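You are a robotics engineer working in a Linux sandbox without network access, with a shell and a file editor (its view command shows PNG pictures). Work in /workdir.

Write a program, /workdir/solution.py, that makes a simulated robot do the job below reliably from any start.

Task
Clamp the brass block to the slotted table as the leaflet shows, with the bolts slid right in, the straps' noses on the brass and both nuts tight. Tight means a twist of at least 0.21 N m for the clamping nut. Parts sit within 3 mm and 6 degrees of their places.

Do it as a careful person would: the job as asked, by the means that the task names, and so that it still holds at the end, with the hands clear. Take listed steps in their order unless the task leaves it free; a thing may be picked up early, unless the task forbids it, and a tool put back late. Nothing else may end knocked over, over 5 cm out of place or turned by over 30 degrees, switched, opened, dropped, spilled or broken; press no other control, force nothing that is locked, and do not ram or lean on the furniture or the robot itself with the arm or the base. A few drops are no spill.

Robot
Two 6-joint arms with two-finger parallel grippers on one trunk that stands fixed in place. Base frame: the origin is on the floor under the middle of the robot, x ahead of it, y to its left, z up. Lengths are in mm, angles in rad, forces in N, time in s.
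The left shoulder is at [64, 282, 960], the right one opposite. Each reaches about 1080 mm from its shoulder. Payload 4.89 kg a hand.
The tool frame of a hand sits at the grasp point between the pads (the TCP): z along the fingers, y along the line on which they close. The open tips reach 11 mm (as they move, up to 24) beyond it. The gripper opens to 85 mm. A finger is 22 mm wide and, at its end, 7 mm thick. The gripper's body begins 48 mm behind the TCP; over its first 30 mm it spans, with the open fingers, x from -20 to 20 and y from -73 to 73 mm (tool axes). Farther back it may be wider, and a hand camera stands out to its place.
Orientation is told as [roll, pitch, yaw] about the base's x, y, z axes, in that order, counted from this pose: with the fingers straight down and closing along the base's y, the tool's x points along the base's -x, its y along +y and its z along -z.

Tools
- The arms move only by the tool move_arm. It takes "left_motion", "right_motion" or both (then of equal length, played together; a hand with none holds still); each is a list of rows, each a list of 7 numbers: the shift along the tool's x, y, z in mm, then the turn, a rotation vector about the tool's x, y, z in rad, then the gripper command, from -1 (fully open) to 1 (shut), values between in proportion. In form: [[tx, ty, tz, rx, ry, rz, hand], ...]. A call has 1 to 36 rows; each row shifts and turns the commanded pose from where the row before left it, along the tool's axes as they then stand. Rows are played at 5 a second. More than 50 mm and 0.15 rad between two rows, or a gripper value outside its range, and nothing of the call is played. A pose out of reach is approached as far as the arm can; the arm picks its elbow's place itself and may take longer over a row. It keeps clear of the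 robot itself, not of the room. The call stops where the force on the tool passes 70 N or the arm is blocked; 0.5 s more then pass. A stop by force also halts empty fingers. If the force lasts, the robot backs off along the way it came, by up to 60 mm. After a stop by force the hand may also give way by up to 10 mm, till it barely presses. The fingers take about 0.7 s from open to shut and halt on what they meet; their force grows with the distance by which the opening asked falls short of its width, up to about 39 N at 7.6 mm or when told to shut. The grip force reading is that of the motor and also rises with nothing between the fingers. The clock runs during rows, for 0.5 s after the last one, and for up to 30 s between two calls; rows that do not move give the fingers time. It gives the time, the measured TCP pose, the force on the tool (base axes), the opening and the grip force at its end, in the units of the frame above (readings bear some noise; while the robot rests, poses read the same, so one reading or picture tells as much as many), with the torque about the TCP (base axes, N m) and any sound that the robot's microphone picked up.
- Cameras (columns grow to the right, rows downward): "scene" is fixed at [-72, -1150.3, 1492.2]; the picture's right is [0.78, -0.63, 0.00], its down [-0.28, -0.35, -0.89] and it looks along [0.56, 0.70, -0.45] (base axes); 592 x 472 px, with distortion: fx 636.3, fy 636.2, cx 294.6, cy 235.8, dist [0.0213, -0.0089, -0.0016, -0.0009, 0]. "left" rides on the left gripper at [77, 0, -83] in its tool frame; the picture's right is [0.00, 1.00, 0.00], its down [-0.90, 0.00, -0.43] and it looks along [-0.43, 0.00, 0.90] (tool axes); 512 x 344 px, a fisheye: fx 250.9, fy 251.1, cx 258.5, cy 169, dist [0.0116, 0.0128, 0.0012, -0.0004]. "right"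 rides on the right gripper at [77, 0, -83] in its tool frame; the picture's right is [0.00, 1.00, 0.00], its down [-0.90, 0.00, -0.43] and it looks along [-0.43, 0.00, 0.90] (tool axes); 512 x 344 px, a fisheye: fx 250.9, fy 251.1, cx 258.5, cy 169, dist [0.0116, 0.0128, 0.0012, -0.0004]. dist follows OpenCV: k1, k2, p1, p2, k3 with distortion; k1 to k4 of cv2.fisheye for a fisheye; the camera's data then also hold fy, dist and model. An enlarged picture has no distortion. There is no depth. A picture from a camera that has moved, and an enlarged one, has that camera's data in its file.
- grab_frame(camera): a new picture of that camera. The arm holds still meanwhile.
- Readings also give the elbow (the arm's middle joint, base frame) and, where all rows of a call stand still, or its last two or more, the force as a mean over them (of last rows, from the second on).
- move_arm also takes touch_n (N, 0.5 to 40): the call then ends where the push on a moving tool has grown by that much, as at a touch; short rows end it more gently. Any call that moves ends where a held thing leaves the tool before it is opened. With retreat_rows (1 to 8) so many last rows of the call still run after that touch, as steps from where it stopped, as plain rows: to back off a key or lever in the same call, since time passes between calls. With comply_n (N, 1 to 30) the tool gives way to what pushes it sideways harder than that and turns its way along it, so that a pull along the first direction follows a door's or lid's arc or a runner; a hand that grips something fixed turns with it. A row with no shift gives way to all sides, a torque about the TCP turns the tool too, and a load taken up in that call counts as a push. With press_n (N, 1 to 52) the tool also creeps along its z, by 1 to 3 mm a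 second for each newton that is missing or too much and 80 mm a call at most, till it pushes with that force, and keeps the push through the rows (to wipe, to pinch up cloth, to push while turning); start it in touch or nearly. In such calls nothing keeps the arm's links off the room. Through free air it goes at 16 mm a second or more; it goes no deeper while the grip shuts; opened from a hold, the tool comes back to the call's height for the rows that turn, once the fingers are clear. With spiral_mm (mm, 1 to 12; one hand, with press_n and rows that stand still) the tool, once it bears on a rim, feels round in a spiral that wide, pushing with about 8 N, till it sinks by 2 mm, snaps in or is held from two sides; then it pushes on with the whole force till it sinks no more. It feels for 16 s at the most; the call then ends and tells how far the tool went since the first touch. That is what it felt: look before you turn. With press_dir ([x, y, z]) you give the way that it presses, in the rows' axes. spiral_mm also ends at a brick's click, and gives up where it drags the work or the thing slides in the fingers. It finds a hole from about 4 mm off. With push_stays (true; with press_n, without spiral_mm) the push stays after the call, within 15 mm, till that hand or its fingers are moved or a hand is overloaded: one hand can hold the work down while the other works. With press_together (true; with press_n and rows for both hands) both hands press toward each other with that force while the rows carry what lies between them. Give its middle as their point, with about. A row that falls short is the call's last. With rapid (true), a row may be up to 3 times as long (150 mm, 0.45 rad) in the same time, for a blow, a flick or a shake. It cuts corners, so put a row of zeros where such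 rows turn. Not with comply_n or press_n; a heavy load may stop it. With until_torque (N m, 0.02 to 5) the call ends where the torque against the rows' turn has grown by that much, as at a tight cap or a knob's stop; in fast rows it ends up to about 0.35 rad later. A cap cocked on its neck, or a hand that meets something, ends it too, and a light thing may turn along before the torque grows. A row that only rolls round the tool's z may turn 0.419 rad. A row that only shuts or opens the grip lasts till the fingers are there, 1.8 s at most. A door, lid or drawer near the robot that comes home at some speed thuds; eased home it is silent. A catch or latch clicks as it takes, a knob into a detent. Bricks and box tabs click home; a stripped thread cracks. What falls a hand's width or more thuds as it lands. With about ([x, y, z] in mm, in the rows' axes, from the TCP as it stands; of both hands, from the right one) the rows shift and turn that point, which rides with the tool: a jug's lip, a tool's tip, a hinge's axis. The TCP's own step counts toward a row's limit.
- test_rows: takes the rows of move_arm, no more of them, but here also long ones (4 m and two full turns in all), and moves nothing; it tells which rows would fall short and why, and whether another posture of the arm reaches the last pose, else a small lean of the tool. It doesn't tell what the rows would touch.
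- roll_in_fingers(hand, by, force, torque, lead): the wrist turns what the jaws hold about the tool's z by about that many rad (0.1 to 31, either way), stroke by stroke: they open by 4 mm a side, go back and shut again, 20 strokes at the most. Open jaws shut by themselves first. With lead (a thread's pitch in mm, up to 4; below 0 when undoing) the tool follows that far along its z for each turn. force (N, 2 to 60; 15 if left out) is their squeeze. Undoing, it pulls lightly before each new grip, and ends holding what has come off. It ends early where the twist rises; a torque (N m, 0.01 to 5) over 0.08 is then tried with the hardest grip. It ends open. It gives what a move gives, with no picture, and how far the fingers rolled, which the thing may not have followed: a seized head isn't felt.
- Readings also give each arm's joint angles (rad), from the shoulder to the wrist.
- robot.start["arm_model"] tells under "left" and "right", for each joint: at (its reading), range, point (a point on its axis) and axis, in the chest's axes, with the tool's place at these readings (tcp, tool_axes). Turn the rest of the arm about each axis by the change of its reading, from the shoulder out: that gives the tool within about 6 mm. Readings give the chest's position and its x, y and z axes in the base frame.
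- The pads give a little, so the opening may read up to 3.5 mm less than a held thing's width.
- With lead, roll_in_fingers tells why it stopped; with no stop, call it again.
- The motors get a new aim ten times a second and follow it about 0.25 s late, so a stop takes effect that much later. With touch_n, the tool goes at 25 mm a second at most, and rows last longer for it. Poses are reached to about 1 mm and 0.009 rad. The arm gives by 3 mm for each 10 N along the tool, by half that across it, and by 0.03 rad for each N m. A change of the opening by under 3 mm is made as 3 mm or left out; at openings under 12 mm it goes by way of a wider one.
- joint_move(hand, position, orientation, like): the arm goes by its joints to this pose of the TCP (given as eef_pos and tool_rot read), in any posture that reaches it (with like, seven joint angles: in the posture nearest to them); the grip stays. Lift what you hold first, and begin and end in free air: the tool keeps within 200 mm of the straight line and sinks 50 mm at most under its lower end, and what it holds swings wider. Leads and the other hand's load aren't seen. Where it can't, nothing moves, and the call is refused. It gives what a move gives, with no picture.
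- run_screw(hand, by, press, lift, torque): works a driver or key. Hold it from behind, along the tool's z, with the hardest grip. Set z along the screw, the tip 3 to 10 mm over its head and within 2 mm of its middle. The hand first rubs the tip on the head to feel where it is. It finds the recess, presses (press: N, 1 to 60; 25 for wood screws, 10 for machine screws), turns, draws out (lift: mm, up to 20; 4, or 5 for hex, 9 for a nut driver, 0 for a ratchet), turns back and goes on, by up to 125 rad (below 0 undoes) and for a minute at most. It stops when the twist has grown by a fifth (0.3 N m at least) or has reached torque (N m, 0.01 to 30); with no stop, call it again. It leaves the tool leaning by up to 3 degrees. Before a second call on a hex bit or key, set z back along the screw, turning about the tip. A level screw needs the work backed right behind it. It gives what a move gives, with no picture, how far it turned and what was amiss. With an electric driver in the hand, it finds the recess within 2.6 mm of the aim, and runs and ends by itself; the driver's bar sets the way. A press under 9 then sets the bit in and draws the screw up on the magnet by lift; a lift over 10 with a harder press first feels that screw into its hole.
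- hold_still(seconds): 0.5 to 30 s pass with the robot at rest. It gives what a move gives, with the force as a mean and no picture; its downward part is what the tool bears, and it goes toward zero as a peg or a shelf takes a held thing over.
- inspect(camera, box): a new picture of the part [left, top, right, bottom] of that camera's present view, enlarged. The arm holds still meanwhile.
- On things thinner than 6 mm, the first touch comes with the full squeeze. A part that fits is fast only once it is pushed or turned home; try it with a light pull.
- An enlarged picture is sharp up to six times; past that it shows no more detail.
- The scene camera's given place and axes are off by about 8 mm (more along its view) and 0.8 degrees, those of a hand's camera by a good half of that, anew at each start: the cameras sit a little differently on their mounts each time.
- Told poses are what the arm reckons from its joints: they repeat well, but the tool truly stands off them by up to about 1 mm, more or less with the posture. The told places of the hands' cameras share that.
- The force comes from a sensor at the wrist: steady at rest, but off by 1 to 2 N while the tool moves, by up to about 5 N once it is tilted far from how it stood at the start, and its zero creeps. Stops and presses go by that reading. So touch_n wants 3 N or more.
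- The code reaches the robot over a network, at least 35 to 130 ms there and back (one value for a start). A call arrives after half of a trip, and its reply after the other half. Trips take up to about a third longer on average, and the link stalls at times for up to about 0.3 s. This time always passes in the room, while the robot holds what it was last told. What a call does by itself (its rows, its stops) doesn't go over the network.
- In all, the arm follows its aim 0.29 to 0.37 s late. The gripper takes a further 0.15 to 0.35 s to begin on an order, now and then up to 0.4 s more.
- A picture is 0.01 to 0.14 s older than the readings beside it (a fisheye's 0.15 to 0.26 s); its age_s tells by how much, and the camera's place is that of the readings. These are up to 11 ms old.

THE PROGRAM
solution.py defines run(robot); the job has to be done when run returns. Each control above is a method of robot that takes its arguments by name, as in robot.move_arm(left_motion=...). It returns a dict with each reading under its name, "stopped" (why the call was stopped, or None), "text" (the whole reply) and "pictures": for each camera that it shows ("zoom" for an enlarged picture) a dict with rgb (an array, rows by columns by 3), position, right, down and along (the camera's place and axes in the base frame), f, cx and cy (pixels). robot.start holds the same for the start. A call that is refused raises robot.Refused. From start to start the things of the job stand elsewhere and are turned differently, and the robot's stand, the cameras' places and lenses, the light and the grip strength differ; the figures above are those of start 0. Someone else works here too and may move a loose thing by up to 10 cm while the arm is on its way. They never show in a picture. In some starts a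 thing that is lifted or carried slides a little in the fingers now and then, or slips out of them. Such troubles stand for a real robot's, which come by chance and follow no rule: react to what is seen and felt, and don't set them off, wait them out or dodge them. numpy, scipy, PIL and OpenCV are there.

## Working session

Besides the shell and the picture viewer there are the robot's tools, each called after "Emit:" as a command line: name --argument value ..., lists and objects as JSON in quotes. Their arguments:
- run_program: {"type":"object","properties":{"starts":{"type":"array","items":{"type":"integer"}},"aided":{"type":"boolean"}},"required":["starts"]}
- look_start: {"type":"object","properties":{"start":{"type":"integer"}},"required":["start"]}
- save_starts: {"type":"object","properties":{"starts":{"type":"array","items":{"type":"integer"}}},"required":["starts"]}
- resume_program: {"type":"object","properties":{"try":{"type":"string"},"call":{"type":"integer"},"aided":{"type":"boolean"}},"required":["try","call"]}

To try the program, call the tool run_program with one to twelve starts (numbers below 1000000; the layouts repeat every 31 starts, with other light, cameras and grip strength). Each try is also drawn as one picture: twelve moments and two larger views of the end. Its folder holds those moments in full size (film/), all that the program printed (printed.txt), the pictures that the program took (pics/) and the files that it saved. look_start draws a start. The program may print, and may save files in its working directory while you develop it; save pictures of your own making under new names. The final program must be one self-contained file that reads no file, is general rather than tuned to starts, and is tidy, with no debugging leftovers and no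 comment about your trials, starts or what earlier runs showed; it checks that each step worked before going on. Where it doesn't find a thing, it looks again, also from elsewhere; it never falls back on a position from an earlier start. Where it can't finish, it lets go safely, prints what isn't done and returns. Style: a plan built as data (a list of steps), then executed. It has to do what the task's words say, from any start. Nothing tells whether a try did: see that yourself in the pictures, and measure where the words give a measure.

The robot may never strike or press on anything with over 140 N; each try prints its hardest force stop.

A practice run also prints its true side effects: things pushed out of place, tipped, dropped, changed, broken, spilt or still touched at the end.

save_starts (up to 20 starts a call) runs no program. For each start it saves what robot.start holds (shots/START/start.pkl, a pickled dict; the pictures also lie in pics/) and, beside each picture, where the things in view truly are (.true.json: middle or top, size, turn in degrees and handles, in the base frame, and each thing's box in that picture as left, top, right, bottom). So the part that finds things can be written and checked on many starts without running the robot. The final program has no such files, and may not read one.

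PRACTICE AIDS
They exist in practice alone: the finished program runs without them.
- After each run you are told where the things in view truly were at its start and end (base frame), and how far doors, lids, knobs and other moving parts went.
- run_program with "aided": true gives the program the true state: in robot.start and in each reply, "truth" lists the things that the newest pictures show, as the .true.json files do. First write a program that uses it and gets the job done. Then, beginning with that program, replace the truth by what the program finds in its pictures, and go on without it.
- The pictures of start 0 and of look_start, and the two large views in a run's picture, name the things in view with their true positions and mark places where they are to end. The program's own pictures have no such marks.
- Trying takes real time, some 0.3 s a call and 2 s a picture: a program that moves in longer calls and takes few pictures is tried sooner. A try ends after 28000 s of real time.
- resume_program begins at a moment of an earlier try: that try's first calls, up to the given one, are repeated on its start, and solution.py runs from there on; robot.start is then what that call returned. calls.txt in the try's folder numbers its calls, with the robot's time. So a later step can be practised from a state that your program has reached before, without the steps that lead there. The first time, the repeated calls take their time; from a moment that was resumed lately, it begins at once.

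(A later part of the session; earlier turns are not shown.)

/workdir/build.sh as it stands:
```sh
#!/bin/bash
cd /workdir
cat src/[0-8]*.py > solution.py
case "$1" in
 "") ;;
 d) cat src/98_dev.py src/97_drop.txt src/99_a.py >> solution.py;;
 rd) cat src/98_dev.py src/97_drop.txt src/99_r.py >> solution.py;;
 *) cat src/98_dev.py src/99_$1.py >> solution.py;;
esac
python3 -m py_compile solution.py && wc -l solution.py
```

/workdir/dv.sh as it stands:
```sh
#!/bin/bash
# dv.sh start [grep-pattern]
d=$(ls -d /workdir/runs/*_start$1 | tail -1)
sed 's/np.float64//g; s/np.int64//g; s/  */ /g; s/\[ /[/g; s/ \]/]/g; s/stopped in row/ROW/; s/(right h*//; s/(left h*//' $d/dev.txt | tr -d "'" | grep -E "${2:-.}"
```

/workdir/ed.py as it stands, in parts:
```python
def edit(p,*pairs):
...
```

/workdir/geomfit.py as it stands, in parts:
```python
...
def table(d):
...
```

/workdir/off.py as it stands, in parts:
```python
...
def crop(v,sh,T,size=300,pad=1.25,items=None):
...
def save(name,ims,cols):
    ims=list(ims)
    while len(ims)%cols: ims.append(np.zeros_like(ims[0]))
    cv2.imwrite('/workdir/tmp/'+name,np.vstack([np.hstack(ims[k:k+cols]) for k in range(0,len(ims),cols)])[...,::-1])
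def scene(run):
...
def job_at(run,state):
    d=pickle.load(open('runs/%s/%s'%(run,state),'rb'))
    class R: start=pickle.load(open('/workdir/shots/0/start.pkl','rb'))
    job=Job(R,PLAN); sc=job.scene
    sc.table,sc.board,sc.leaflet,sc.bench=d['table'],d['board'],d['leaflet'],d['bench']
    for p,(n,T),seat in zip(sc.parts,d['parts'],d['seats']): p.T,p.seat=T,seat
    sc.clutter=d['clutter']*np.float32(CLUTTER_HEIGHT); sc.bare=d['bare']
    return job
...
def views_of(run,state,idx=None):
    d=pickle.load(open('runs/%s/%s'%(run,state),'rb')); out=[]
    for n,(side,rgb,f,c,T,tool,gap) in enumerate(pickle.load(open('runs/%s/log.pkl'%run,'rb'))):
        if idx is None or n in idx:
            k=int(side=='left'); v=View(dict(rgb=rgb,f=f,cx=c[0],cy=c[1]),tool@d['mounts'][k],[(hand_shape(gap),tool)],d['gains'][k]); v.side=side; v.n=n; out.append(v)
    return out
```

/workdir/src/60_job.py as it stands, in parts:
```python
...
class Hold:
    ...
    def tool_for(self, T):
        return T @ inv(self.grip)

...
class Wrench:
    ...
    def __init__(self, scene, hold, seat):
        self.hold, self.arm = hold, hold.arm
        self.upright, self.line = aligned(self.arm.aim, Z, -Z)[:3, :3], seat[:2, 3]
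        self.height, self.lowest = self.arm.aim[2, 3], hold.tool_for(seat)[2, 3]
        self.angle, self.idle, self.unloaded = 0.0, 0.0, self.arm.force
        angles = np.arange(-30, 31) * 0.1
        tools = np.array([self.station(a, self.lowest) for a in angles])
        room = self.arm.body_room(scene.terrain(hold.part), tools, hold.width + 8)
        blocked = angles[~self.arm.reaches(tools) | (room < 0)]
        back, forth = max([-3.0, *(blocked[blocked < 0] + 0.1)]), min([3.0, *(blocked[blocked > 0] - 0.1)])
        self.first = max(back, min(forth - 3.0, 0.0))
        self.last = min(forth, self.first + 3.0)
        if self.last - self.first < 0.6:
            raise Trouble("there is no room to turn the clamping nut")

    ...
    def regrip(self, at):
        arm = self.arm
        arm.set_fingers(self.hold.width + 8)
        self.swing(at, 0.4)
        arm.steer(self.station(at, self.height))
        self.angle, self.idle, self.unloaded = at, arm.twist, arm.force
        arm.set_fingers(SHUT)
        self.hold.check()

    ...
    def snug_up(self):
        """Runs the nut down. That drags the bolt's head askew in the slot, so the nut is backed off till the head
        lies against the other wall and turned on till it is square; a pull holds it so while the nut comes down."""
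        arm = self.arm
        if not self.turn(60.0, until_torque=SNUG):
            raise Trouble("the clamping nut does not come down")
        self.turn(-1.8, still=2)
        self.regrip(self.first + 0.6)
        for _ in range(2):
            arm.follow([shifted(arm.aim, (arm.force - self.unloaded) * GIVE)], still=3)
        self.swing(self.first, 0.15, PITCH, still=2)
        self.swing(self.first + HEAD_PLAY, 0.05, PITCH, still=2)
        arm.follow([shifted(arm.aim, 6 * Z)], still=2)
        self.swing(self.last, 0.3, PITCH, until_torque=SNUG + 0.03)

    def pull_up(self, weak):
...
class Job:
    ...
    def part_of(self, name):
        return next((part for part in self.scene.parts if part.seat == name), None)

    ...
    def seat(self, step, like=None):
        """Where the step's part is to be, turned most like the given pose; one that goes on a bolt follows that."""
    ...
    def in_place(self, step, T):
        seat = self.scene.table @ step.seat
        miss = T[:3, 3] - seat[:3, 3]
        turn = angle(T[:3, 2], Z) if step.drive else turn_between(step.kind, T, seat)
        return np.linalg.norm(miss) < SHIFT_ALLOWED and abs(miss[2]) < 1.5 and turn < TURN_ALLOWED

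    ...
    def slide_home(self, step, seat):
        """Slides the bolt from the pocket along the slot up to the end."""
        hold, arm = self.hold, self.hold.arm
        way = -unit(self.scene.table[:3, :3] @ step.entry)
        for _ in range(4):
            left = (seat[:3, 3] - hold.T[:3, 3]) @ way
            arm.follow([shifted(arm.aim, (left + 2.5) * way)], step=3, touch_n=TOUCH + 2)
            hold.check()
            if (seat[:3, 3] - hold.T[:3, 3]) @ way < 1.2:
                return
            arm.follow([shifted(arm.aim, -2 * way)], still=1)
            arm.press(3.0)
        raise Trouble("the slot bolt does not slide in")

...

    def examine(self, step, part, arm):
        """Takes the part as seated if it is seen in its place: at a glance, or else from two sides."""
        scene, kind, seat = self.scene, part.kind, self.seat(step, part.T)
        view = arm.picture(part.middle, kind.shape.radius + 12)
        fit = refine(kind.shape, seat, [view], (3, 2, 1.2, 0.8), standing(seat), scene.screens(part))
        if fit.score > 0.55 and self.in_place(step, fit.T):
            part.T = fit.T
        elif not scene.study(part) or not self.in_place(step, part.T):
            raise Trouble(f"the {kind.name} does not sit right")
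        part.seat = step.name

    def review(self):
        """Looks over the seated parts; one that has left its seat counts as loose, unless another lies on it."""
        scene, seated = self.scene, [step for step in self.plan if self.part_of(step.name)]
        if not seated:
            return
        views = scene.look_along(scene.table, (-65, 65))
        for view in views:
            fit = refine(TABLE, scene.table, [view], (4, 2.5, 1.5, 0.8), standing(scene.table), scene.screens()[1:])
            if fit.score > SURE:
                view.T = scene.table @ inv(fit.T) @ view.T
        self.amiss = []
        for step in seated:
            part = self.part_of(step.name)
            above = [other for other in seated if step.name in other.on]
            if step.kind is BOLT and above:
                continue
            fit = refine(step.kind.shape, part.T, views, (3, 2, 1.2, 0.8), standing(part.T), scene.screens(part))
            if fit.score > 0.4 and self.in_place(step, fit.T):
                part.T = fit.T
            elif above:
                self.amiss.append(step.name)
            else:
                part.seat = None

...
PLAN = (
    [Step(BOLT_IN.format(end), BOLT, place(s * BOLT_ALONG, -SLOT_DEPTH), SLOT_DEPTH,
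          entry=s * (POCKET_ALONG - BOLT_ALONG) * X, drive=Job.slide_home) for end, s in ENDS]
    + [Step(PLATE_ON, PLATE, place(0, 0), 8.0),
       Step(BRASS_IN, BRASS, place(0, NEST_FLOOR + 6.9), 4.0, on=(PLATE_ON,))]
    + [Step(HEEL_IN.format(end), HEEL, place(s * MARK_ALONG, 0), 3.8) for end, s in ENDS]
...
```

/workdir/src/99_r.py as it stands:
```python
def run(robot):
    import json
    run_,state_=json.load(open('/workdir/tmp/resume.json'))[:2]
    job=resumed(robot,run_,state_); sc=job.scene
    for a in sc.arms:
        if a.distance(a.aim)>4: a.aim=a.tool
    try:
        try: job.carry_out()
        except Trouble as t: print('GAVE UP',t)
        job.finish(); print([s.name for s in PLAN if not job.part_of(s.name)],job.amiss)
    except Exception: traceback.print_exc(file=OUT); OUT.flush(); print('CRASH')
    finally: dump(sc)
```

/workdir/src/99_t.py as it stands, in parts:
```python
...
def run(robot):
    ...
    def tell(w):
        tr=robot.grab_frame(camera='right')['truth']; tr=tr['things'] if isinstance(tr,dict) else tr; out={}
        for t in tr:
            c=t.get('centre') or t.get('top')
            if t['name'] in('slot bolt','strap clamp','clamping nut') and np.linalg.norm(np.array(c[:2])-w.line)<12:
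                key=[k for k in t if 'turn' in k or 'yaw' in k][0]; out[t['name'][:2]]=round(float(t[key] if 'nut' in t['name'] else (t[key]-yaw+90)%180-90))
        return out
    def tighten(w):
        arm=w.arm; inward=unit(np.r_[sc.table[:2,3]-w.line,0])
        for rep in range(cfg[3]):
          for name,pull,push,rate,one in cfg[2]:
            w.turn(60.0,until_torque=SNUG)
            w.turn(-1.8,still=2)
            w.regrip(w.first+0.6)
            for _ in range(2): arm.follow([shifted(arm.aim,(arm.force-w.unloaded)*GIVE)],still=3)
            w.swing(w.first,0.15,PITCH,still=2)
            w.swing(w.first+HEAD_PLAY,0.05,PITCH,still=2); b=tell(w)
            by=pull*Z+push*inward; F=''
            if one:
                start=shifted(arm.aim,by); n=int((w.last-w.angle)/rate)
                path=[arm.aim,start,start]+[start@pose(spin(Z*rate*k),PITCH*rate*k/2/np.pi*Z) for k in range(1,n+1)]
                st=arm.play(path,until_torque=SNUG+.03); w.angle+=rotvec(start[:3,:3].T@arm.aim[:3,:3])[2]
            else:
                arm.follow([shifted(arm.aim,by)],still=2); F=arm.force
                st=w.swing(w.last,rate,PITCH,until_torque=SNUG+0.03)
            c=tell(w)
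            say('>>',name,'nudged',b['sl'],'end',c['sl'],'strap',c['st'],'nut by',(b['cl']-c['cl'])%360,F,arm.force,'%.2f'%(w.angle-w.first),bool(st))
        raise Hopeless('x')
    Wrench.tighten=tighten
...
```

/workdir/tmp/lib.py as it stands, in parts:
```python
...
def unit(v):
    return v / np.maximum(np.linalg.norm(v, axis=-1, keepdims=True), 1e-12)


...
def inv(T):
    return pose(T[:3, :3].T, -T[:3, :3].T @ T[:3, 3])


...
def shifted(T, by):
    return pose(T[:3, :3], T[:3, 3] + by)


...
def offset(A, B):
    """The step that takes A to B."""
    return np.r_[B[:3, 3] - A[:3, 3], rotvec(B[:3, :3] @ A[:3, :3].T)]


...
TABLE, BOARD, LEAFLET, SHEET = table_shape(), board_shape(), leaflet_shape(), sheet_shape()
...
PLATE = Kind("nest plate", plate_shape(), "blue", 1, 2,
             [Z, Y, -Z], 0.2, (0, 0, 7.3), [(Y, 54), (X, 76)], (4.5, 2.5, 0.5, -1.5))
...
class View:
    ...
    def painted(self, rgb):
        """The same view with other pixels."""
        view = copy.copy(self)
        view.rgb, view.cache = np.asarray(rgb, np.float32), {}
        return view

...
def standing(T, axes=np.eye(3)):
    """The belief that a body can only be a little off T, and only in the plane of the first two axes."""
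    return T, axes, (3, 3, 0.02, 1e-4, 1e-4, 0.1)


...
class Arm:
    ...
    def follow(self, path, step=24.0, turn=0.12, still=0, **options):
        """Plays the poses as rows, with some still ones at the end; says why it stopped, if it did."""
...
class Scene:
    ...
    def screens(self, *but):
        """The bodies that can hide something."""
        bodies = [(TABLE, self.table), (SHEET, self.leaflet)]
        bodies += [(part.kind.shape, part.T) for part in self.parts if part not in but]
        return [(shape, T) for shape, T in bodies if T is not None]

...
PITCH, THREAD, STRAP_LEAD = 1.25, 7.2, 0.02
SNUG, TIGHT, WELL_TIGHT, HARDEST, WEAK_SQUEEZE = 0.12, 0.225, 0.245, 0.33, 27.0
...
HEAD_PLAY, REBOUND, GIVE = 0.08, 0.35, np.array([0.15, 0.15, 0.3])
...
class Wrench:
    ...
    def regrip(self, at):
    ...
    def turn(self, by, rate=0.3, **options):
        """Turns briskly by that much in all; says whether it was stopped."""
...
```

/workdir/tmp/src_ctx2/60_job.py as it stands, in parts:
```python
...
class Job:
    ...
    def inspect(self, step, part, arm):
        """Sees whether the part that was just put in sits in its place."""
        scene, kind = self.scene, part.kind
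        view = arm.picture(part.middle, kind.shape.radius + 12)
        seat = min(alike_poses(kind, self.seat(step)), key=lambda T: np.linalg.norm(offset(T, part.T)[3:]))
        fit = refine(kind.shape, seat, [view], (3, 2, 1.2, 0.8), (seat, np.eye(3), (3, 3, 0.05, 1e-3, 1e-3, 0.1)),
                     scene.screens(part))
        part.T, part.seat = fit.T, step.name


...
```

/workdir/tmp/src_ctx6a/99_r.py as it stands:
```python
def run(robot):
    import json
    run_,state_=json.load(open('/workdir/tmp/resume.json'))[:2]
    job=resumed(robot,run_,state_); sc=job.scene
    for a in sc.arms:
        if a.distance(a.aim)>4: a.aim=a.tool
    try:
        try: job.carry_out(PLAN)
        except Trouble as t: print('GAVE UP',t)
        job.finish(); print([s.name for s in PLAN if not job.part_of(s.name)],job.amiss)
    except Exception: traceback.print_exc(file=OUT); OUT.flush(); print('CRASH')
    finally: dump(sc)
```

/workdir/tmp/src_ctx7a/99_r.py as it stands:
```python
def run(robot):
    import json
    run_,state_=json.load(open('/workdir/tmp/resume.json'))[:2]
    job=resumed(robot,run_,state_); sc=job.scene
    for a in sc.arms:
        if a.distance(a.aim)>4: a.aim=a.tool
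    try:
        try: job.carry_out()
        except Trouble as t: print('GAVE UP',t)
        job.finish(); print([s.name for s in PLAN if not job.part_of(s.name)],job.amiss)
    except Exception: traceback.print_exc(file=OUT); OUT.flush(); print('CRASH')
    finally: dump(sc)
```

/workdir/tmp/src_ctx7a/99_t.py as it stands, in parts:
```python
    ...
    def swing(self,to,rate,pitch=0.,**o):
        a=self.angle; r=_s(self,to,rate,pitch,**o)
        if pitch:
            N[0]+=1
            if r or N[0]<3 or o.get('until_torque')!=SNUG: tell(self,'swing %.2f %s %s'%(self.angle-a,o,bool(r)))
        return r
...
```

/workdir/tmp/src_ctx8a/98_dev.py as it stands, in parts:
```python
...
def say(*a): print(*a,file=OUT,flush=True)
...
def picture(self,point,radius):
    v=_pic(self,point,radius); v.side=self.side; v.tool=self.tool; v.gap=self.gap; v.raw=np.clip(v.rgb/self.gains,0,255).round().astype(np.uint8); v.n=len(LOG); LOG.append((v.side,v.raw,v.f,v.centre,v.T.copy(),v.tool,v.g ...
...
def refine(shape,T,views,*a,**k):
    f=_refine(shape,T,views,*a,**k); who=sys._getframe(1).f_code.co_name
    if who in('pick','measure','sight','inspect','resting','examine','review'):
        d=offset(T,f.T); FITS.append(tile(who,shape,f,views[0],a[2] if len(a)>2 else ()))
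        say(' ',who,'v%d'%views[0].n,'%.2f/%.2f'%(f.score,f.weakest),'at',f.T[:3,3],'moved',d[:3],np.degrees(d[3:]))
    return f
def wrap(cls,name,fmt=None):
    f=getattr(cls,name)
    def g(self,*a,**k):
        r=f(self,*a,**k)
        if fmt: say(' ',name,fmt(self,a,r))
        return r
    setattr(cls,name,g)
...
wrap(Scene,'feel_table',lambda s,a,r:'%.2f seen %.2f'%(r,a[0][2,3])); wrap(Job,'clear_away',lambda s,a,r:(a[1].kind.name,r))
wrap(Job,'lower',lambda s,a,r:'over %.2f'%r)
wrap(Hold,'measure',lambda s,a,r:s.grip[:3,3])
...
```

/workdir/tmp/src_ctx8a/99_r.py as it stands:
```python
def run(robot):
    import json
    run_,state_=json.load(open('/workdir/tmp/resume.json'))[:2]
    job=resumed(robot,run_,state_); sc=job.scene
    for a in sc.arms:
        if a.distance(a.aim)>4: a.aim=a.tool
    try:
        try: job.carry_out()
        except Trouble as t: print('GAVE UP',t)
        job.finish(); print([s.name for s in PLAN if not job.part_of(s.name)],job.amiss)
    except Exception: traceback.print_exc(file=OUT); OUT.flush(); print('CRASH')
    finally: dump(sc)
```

Emit:
resume_program --try "051_start26" --call 608 --aided true

```text
start 26: the program ran to its end; ended at 2568 s after 951 calls; force stops 0; side effects: fx nut0 is still touched; picture: runs/053_start26/film.png
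truly, at the start (base frame, mm): slotted table middle [749.0, -208.0, 797.0], turned -94.0 degrees; nest plate middle [806.0, 258.0, 796.0], turned 93.0 degrees; brass block middle [664.0, 295.0, 796.0], turned 140.0 degrees; slot bolt middle [742.0, 79.0, 818.0], turned -89.0 degrees; heel block middle [802.0, 80.0, 805.0], turned -89.0 degrees; strap clamp middle [705.0, 167.0, 794.0], turned 91.0 degrees; slot bolt middle [743.0, 13.0, 818.0], turned -89.0 degrees; heel block middle [862.0, 17.0, 790.0], turned -176.0 degrees; strap clamp middle [775.0, 159.0, 794.0], turned -89.0 degrees; clamping nut middle [661.0, 97.0, 795.0], turned 137.0 degrees; clamping nut middle [674.0, -21.0, 795.0], turned 9.0 degrees; large screwdriver middle [744.0, 592.0, 792.0], turned -112.0 degrees; t-handle key middle [795.0, 534.0, 784.0], turned -35.0 degrees; clamp set board middle [741.0, 141.0, 787.0], turned -89.0 degrees; wooden mallet middle [840.0, 496.0, 811.0], turned -90.0 degrees; sheet offcut middle [896.0, 455.0, 781.0], turned -90.0 degrees
truly, at the end (base frame, mm): slotted table middle [749.0, -208.0, 797.0], turned -94.0 degrees; nest plate middle [749.0, -208.0, 813.0], turned 86.0 degrees; brass block middle [749.0, -208.0, 824.0], turned 86.0 degrees; slot bolt middle [752.0, -158.0, 824.0], turned -94.0 degrees; heel block middle [754.0, -126.0, 817.0], turned -94.0 degrees; strap clamp middle [752.0, -153.0, 836.0], turned 90.0 degrees; slot bolt middle [745.0, -258.0, 824.0], turned -96.0 degrees; heel block middle [743.0, -289.0, 817.0], turned -94.0 degrees; strap clamp middle [745.0, -263.0, 836.0], turned -92.0 degrees; clamping nut middle [752.0, -158.0, 847.0], turned 101.0 degrees; clamping nut middle [745.0, -258.0, 847.0], turned -153.0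 degrees; drill chip middle [884.0, -99.0, 782.0], turned -39.0 degrees; drill chip middle [904.0, -135.0, 782.0], turned -78.0 degrees; drill chip middle [905.0, -100.0, 782.0], turned 62.0 degrees; drill chip middle [921.0, -136.0, 782.0], turned -32.0 degrees; drill chip middle [923.0, -115.0, 782.0], turned -90.0 degrees
truly, parts that move: tailstock handwheel turns from 0 (shut) to 360 (open) degrees: -0 at the start, -0 to -0 on the way, -0 at the end; feed handwheel turns from 0 (shut) to 360 (open) degrees: 0 at the start, 0 to 0 on the way, 0 at the end; drill lever turns from 0 (shut) to 72 (open) degrees: -0 at the start, -0 to -0 on the way, -0 at the end; drill switch turns from 0 (shut) to 24 (open) degrees: 0 at the start, 0 to 0 on the way, 0 at the end; digital scale tare button slides from 0 (shut) to 2 (open) mm: -0 at the start, -0 to -0 on the way, -0 at the end; table clamp screw turns from 0 (shut) to 360 (open) degrees: 0 at the start, 0 to 0 on the way, 0 at the end
```

```bash
cd /workdir; ./dv.sh 26 '(>>|==|!!|Error|line)' | cut -c1-170 | sort -s -k2,2
```

```text
 File "solution.py", line 2299, in run
 File "solution.py", line 1841, in carry_out
 File "solution.py", line 2223, in advance
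 File "solution.py", line 1863, in advance
 File "solution.py", line 1863, in <genexpr>
 File "solution.py", line 1911, in fit
 File "solution.py", line 2033, in screw_home
 File "solution.py", line 2297, in tighten
>> V0 nudged 2 end -2 strap 1 nut by 141 [0.8 -0.3 -12.1] [0.5 -1. -1.2] 2.85 True
>> V0 nudged 2 end 2 strap 2 nut by 65 [1.8 -0.4 -12.8] [-1.8 -0.2 -4.3] 1.49 True
>> V0 nudged 2 end 1 strap 3 nut by 77 [1.3 -0.4 -12.7] [0.8 -1.1 -1.7] 1.75 True
>> V0 nudged 2 end 1 strap 3 nut by 134 [0.7 -1.5 -12.9] [0.8 -1.6 -1.] 2.68 True
>> V0 nudged 2 end 1 strap 4 nut by 125 [0. -1.9 -12.5] [1.3 -2.6 0.4] 2.61 True
>> V1 nudged 2 end -2 strap 1 nut by 123 [0.1 -0.2 -0.2] 2.31 True
>> V1 nudged 2 end 2 strap 2 nut by 153 [0.8 -0.3 -5.7] 2.95 False
>> V1 nudged 2 end 0 strap 3 nut by 117 [-0.9 -0.3 1.6] 2.22 True
>> V1 nudged 2 end 1 strap 3 nut by 135 [0.5 -0.6 -1.9] 2.76 True
>> V1 nudged 2 end 1 strap 4 nut by 133 [0.5 -0.7 -3.2] 2.65 True
>> V2 nudged 2 end 0 strap 1 nut by 161 [1.7 2. -6.6] [-0.5 -0.9 -1.] 3.00 True
>> V2 nudged 2 end 0 strap 2 nut by 139 [2.8 1.3 -4.7] [0.3 -0.1 -2.3] 2.64 True
>> V2 nudged 2 end -1 strap 2 nut by 160 [2.3 0.6 -8.7] [2.8 1.4 -5.8] 3.00 False
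>> V2 nudged 2 end 1 strap 3 nut by 104 [1.8 1.2 -7.] [0. -2. -0.7] 1.99 True
>> V2 nudged 2 end 1 strap 4 nut by 73 [0.7 0.8 -8.7] [0.5 -0.6 -2.3] 1.58 True
>> V3 nudged 2 end -2 strap 2 nut by 130 [0.7 1.2 -0.4] [0.7 -0.8 0.3] 2.63 True
>> V3 nudged 2 end 0 strap 2 nut by 124 [0.6 2. -0.3] [1. -0.9 -0.4] 2.48 True
>> V3 nudged 2 end 0 strap 2 nut by 134 [1.1 1.3 -0.7] [1.5 -0.5 -0.8] 2.72 True
>> V3 nudged 2 end 0 strap 3 nut by 132 [0.6 1.6 -1.5] [0.4 -0.9 -0.9] 2.63 True
>> V3 nudged 2 end 0 strap 4 nut by 155 [0.2 1.5 -1.7] [-0.4 0. 0.5] 3.00 False
>> V4 nudged 1 end 0 strap 2 nut by 130 [0.1 -0.4 -2.2] 2.59 True
>> V4 nudged 2 end 1 strap 2 nut by 133 [-0.1 -0.6 -2.2] 2.68 True
>> V4 nudged 1 end 0 strap 3 nut by 107 [1.5 -1.6 -1.9] 2.03 True
>> V4 nudged 2 end 0 strap 3 nut by 133 [0.5 -0.2 -2.3] 2.68 True
>> V4 nudged 1 end 0 strap 4 nut by 85 [-1.8 0.1 -1.4] 1.69 True
== screw the second nut tight call 0 t 1148.9
```

```bash
cd /workdir; python3 - <<'E'
s=open('src/99_t.py').read()
i=s.index("          for name,pull"); j=s.index("        raise Hopeless")
s=s[:i]+'''          for name,pull,push,nudge in cfg[2]:
            w.turn(60.0,until_torque=SNUG)
            w.turn(-1.8,still=2)
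            w.regrip(w.first+0.6)
            for _ in range(2): arm.follow([shifted(arm.aim,(arm.force-w.unloaded)*GIVE)],still=3)
            w.swing(w.first,0.15,PITCH,still=2)
            if nudge: w.swing(w.first+nudge,0.05 if nudge<.1 else .15,PITCH,still=2)
            b=tell(w)
            arm.follow([shifted(arm.aim,pull*Z+push*inward)],still=2); F=arm.force; m=tell(w) if nudge!=.08 else b
            st=w.swing(w.last,.3,PITCH,until_torque=SNUG+0.03)
            c=tell(w)
            say('>>',name,'nudged',b['sl'],'pushed',m['sl'],'end',c['sl'],'strap',c['st'],'nut by',(b['cl']-c['cl'])%360,F,arm.force,'%.2f'%(w.angle-w.first),bool(st))
'''+s[j:]
open('src/99_t.py','w').write(s)
E
./build.sh t; echo '["051_start26","state608.pkl",[["A",0,3,0.45],["B",0,3,0],["C",3,3,0.08]],4]' > tmp/resume.json
```

```text
2296 solution.py
```

Emit:
resume_program --try "051_start26" --call 608 --aided true

```text
start 26: the program ran to its end; ended at 1967 s after 543 calls; force stops 0; side effects: fx nut0 is still touched; picture: runs/054_start26/film.png
truly, at the start (base frame, mm): slotted table middle [749.0, -208.0, 797.0], turned -94.0 degrees; nest plate middle [806.0, 258.0, 796.0], turned 93.0 degrees; brass block middle [664.0, 295.0, 796.0], turned 140.0 degrees; slot bolt middle [742.0, 79.0, 818.0], turned -89.0 degrees; heel block middle [802.0, 80.0, 805.0], turned -89.0 degrees; strap clamp middle [705.0, 167.0, 794.0], turned 91.0 degrees; slot bolt middle [743.0, 13.0, 818.0], turned -89.0 degrees; heel block middle [862.0, 17.0, 790.0], turned -176.0 degrees; strap clamp middle [775.0, 159.0, 794.0], turned -89.0 degrees; clamping nut middle [661.0, 97.0, 795.0], turned 137.0 degrees; clamping nut middle [674.0, -21.0, 795.0], turned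 9.0 degrees; large screwdriver middle [744.0, 592.0, 792.0], turned -112.0 degrees; t-handle key middle [795.0, 534.0, 784.0], turned -35.0 degrees; clamp set board middle [741.0, 141.0, 787.0], turned -89.0 degrees; wooden mallet middle [840.0, 496.0, 811.0], turned -90.0 degrees; sheet offcut middle [896.0, 455.0, 781.0], turned -90.0 degrees
truly, at the end (base frame, mm): slotted table middle [749.0, -208.0, 797.0], turned -94.0 degrees; nest plate middle [749.0, -208.0, 813.0], turned 86.0 degrees; brass block middle [749.0, -208.0, 824.0], turned 86.0 degrees; slot bolt middle [752.0, -158.0, 824.0], turned -94.0 degrees; heel block middle [754.0, -125.0, 817.0], turned -93.0 degrees; strap clamp middle [752.0, -153.0, 836.0], turned 89.0 degrees; slot bolt middle [745.0, -258.0, 824.0], turned -96.0 degrees; heel block middle [743.0, -289.0, 817.0], turned -94.0 degrees; strap clamp middle [745.0, -262.0, 836.0], turned -92.0 degrees; clamping nut middle [752.0, -158.0, 847.0], turned 52.0 degrees; clamping nut middle [745.0, -258.0, 847.0], turned -154.0 degrees; drill chip middle [885.0, -138.0, 782.0], turned -48.0 degrees; drill chip middle [884.0, -117.0, 782.0], turned -82.0 degrees; drill chip middle [884.0, -99.0, 782.0], turned -39.0 degrees; drill chip middle [904.0, -135.0, 782.0], turned -78.0 degrees; drill chip middle [904.0, -117.0, 782.0], turned -79.0 degrees
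truly, parts that move: digital scale tare button slides from 0 (shut) to 2 (open) mm: -0 at the start, -0 to -0 on the way, -0 at the end
```

```bash
cd /workdir; ./dv.sh 26 '(>>|==|!!|Error)' | cut -c1-170 | sort -s -k2,2
```

```text
>> A nudged -6 pushed -6 end -6 strap 1 nut by 61 [2. 5.7 -0.5] [0.8 -0.9 -0.4] 1.87 True
>> A nudged -5 pushed -5 end -5 strap 1 nut by 117 [2.3 4.8 -0.8] [0.1 -0.1 -0.7] 2.74 True
>> A nudged -6 pushed -6 end -6 strap 2 nut by 116 [2.2 5.6 -0.4] [0.8 -0.8 -0.3] 2.78 True
>> A nudged -6 pushed -6 end -6 strap 2 nut by 118 [1.4 4.8 -0.7] [1.2 -0.3 -1.2] 2.76 True
>> B nudged 7 pushed 6 end 0 strap 1 nut by 171 [1.1 4.4 -0.3] [1. 2.4 -0.4] 3.00 False
>> B nudged 5 pushed 5 end 3 strap 1 nut by 119 [1.1 5. -0.2] [0. -1.3 -0.2] 2.16 True
>> B nudged 6 pushed 6 end 4 strap 2 nut by 105 [1.1 4.5 -1.1] [1. -0.2 -1.2] 1.92 True
>> B nudged 6 pushed 6 end 4 strap 2 nut by 98 [-0.1 4.7 -0.9] [1.7 -0.5 -0.7] 1.78 True
>> C nudged 2 pushed 2 end 1 strap 1 nut by 137 [1.6 3.6 -6.3] [0.3 -0.4 -0.3] 2.55 True
>> C nudged 2 pushed 2 end 0 strap 2 nut by 126 [4.7 3.8 -7.4] [0.2 -0.8 -0.7] 2.52 True
>> C nudged 2 pushed 2 end 1 strap 2 nut by 123 [2.6 4.2 -7.3] [0.5 -0.6 -1.6] 2.50 True
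>> C nudged 2 pushed 2 end 0 strap 3 nut by 135 [2. 3.5 -6.4] [1. -0.5 -1.] 2.56 True
== screw the second nut tight call 0 t 1148.9
```

```bash
cd /workdir; python3 - <<'E'
from ed import edit
edit('60_job.py',
('''        self.height, self.lowest = self.arm.aim[2, 3], hold.tool_for(seat)[2, 3]
''','''        self.height, self.lowest = self.arm.aim[2, 3], hold.tool_for(seat)[2, 3]
        self.inward = unit((scene.table[:3, 3] - seat[:3, 3]) * (1, 1, 0))
'''),
(('        """Runs the nut down. That drags','        arm = self.arm\n        if not self.turn(60.0'),
'''        """Runs the nut down. That drags the bolt's head askew in the slot, so the nut is backed off till the head
        lies against the other wall and turned on till it is square. A pull up and towards the slot's end holds
        the head so while the nut comes down."""
'''),
('''        arm.follow([shifted(arm.aim, 6 * Z)], still=2)
        self.swing(self.last, 0.3, PITCH, until_torque=SNUG + 0.03)
''','''        for _ in range(4):
            arm.follow([shifted(arm.aim, 4.5 * Z + 3 * self.inward)], still=2)
            if self.swing(self.last, 0.3, PITCH, until_torque=SNUG + 0.03):
                return
            self.regrip(self.first)
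'''),
('''    def examine(self, step, part, arm):
''','''    def seen(self, part, views, *poses):
        """The part's best fit near these poses; a wide search alone may take a neighbouring edge for the true one."""
        fits = [refine(part.kind.shape, T, views, reaches, standing(T), self.scene.screens(part))
                for T in poses for reaches in ((3, 2, 1.2, 0.8), (1.2, 0.8))]
        return max(fits, key=lambda fit: fit.score)

    def examine(self, step, part, arm):
'''),
('''        scene, kind, seat = self.scene, part.kind, self.seat(step, part.T)
        view = arm.picture(part.middle, kind.shape.radius + 12)
        fit = refine(kind.shape, seat, [view], (3, 2, 1.2, 0.8), standing(seat), scene.screens(part))
''','''        scene, kind = self.scene, part.kind
        fit = self.seen(part, [arm.picture(part.middle, kind.shape.radius + 12)], self.seat(step, part.T))
'''),
('''            fit = refine(step.kind.shape, part.T, views, (3, 2, 1.2, 0.8), standing(part.T), scene.screens(part))
''','''            fit = self.seen(part, views, part.T, self.seat(step, part.T))
'''))
s=open('src/98_dev.py').read()
s=s.replace("wrap(Job,'lower'","wrap(Job,'seen',lambda s,a,r:'%s v%d %.2f/%.2f %s'%(a[0].kind.name[:5],a[1][0].n,r.score,r.weakest,offset(a[-1],r.T)[[0,1,5]]*(1,1,57.3)))\nwrap(Job,'lower'")
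open('src/98_dev.py','w').write(s)
E
cat > t24.py <<'E'
from off import *
run='051_start26'
job=job_at(run,'state172.pkl'); sc=job.scene
v=views_of(run,'state172.pkl',[37]); st=PLAN[2]; p=job.part_of(st.name); seat=job.seat(st,p.T)
for r in ((3,2,1.2,.8),(1.2,.8),(2,1.2,.8)):
    f=refine(p.kind.shape,seat,v,r,standing(seat),sc.screens(p)); print(r,round(f.score,2),round(f.weakest,2),offset(seat,f.T)[:3])
print(offset(seat,job.seen(p,v,seat).T)[:3])
job=job_at(run,'scene.pkl'); sc=job.scene; v=views_of(run,'scene.pkl',range(94,100))
for view in v:
    fit=refine(TABLE,sc.table,[view],(4,2.5,1.5,.8),standing(sc.table),sc.screens()[1:]); view.T=sc.table@inv(fit.T)@view.T
for st in PLAN[2:]:
    p=job.part_of(st.name); f=job.seen(p,v,p.T,job.seat(st,p.T)); print(st.name,round(f.score,2),job.in_place(st,f.T),(f.T-sc.table@st.seat)[:3,3])
E
python3 t24.py; ./build.sh w; sed -n '/def snug_up/,/def pull_up/p' src/60_job.py
```

```text
(3, 2, 1.2, 0.8) 0.79 0.61 [-0.62 -2.05  0.01]
(1.2, 0.8) 0.61 0.33 [-0.32  1.64  0.  ]
(2, 1.2, 0.8) 0.79 0.61 [-0.62 -2.05  0.01]
[-0.62 -2.05  0.01]
set the nest plate on the pins 0.91 True [-0.14  0.32  0.  ]
lay the brass in the nest 0.91 True [-0.19  0.    0.  ]
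stand the first heel block at its marks 0.87 True [-0.46  0.24 -0.  ]
stand the second heel block at its marks 0.81 True [ 0.29  0.59 -0.  ]
lay the first strap on 0.82 True [ 0.07 -0.    0.01]
lay the second strap on 0.74 True [-0.16  0.74  0.  ]
screw the first nut tight 0.77 True [-0.43 -0.4   0.  ]
screw the second nut tight 0.79 True [0.15 1.02 0.  ]
2288 solution.py
    def snug_up(self):
        """Runs the nut down. That drags the bolt's head askew in the slot, so the nut is backed off till the head
        lies against the other wall and turned on till it is square. A pull up and towards the slot's end holds
        the head so while the nut comes down."""
        arm = self.arm
        if not self.turn(60.0, until_torque=SNUG):
            raise Trouble("the clamping nut does not come down")
        self.turn(-1.8, still=2)
        self.regrip(self.first + 0.6)
        for _ in range(2):
            arm.follow([shifted(arm.aim, (arm.force - self.unloaded) * GIVE)], still=3)
        self.swing(self.first, 0.15, PITCH, still=2)
        self.swing(self.first + HEAD_PLAY, 0.05, PITCH, still=2)
        for _ in range(4):
            arm.follow([shifted(arm.aim, 4.5 * Z + 3 * self.inward)], still=2)
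            if self.swing(self.last, 0.3, PITCH, until_torque=SNUG + 0.03):
                return
            self.regrip(self.first)

    def pull_up(self, weak):
```

```bash
cd /workdir; cat >> t24.py <<'E'
job=job_at(run,'state172.pkl'); sc=job.scene
v=views_of(run,'state172.pkl',[37])[0]; st=PLAN[2]; p=job.part_of(st.name); seat=job.seat(st,p.T); v2=v.painted(v.rgb*1.8)
save('t.png',[crop(v2,PLATE.shape,seat,600,1.1,[(PLATE.shape,T)]) for T in (seat,p.T)],2)
E
python3 t24.py >/dev/null; ./dv.sh 26 >/dev/null; grep -A22 "== set the nest" runs/051_start26/dev.txt | cut -c1-170 | tr -s ' '
```

```text
== set the nest plate on the pins call 128 t 278.5
 resting v30 0.76/0.64 at [806.09 257.62 789.1 ] moved [ 0.14 -0.03 0. ] [-0. -0. -0.04]
 study nest v30 [0.81] 1s OK [806.1 257.6 796.2] [-0. -0. 1.] true [-0. 0. -0.]
 from_rest ('4.2', 'left', 'final', '[ 749. -207. 806.] up 1.0', 'slant 15', 54, 68)
 pick v32 0.84/0.76 at [806.39 256.98 789.28] moved [ 0.3 -0.64 0.18] [ 0. -0.02 -0.07]
 #140 l 3 miss [-0.35 0.65 -0.74] [3 5 2] z 843.0 F [ 0.7 -0.1 0.4] gap 68.3
 #141 l 3 miss [ 0.22 0.32 -0.76] [5 7 2] z 842.7 F [0.7 0. 0. ] gap 68.3
 #142 l 11 {'touch_n': 5.0} miss [ 0.13 -0.26 -0.61] [2 2 1] z 811.2 F [ 1.2 -0.5 -0.4] gap 68.3
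 #143 l 1 miss [-0.07 -0.26 -0.51] [2 2 0] z 811.3 F [0.8 0.3 0.1] gap 54.1
 measure v33 0.91/0.82 at [ 748.44 -207.24 863.01] moved [0.56 0.21 0.14] [-0.42 -0.01 0.01]
 measure [ 2.15 0.55 21.86]
 sight v34 0.91/0.80 at [ 748.83 -206.19 806.1 ] moved [ 0.21 0.87 -0. ] [-0. 0. -0.24]
 #150 l 12 {'touch_n': 6.0} miss [-0.55 -0.66 -1.3 ] [ 3 -1 1] z 837.5 F [ 1. -0.5 -1. ] gap 54.1
 #151 l 4 miss [-0.45 -0.56 -1. ] [ 3 -1 1] z 837.8 F [ 0.9 -0.3 -1. ] gap 54.1
 #152 l 3 miss [ 0. -0.42 -1.7 ] [ 7 -2 2] z 838.1 F [ 0.9 -0.1 -1.3] gap 54.1
 #153 l 3 miss [-0.74 -0.28 -1. ] [ 3 -9 3] z 839.5 F [ 1.1 0. -1.3] gap 54.1
 #154 l 8 {'touch_n': 4.0} stopped in row 4 (left h miss [-0.75 -0.06 -0.08] [-4 -7 1] z 836.5 F [1.2 0. 1.1] gap 54.1
 lower over 8.72
 #155 l 7 {'press_n': 8.0} miss [-0.75 -0.06 -0.08] [-4 -9 -1] z 836.5 F [0.2 0.5 5.6] gap 54.1
 #156 l 3 miss [ 0.5 0.1 -3.9] [0 2 1] z 845.6 F [ 0.8 0.5 -0.8] gap 54.1
 measure v35 0.93/0.85 at [ 749.03 -206.75 860.57] moved [ 0.03 0.26 -0.02] [ 0.07 0. -0.03]
 measure [ 2.4 0.46 21.82]
 sight v36 0.87/0.65 at [ 748.92 -207.42 806.1 ] moved [ 0.09 -1.23 -0. ] [-0. 0. -0.08]
```

View /workdir/tmp/t.png

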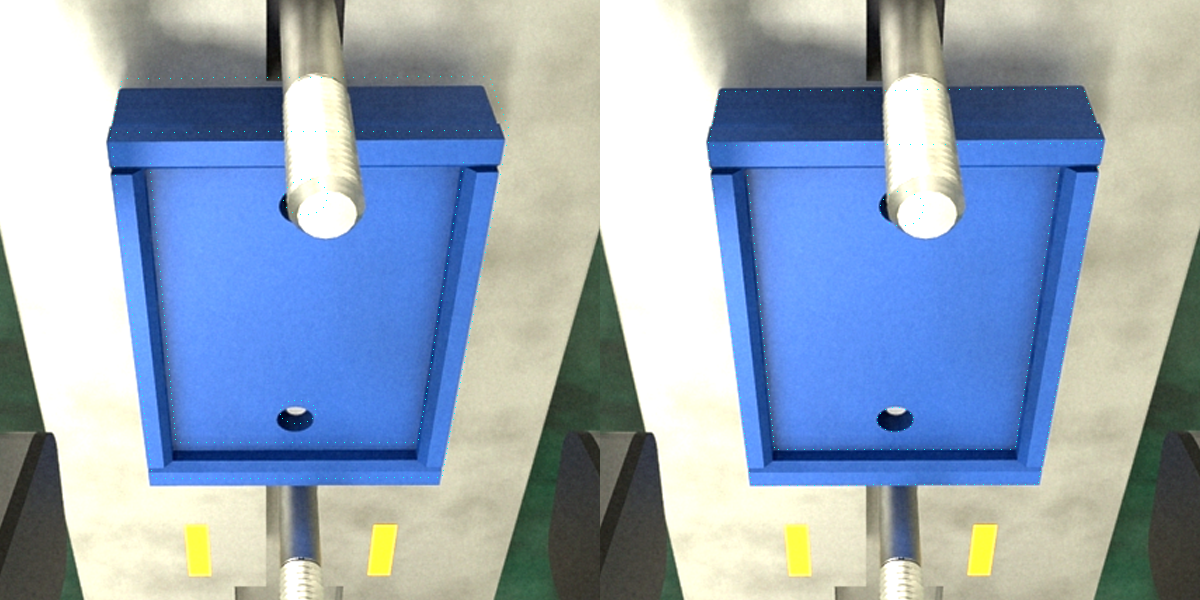

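```bash
cd /workdir; ./build.sh; cp solution.py tmp/final_b.py
```

```text
2161 solution.py
```

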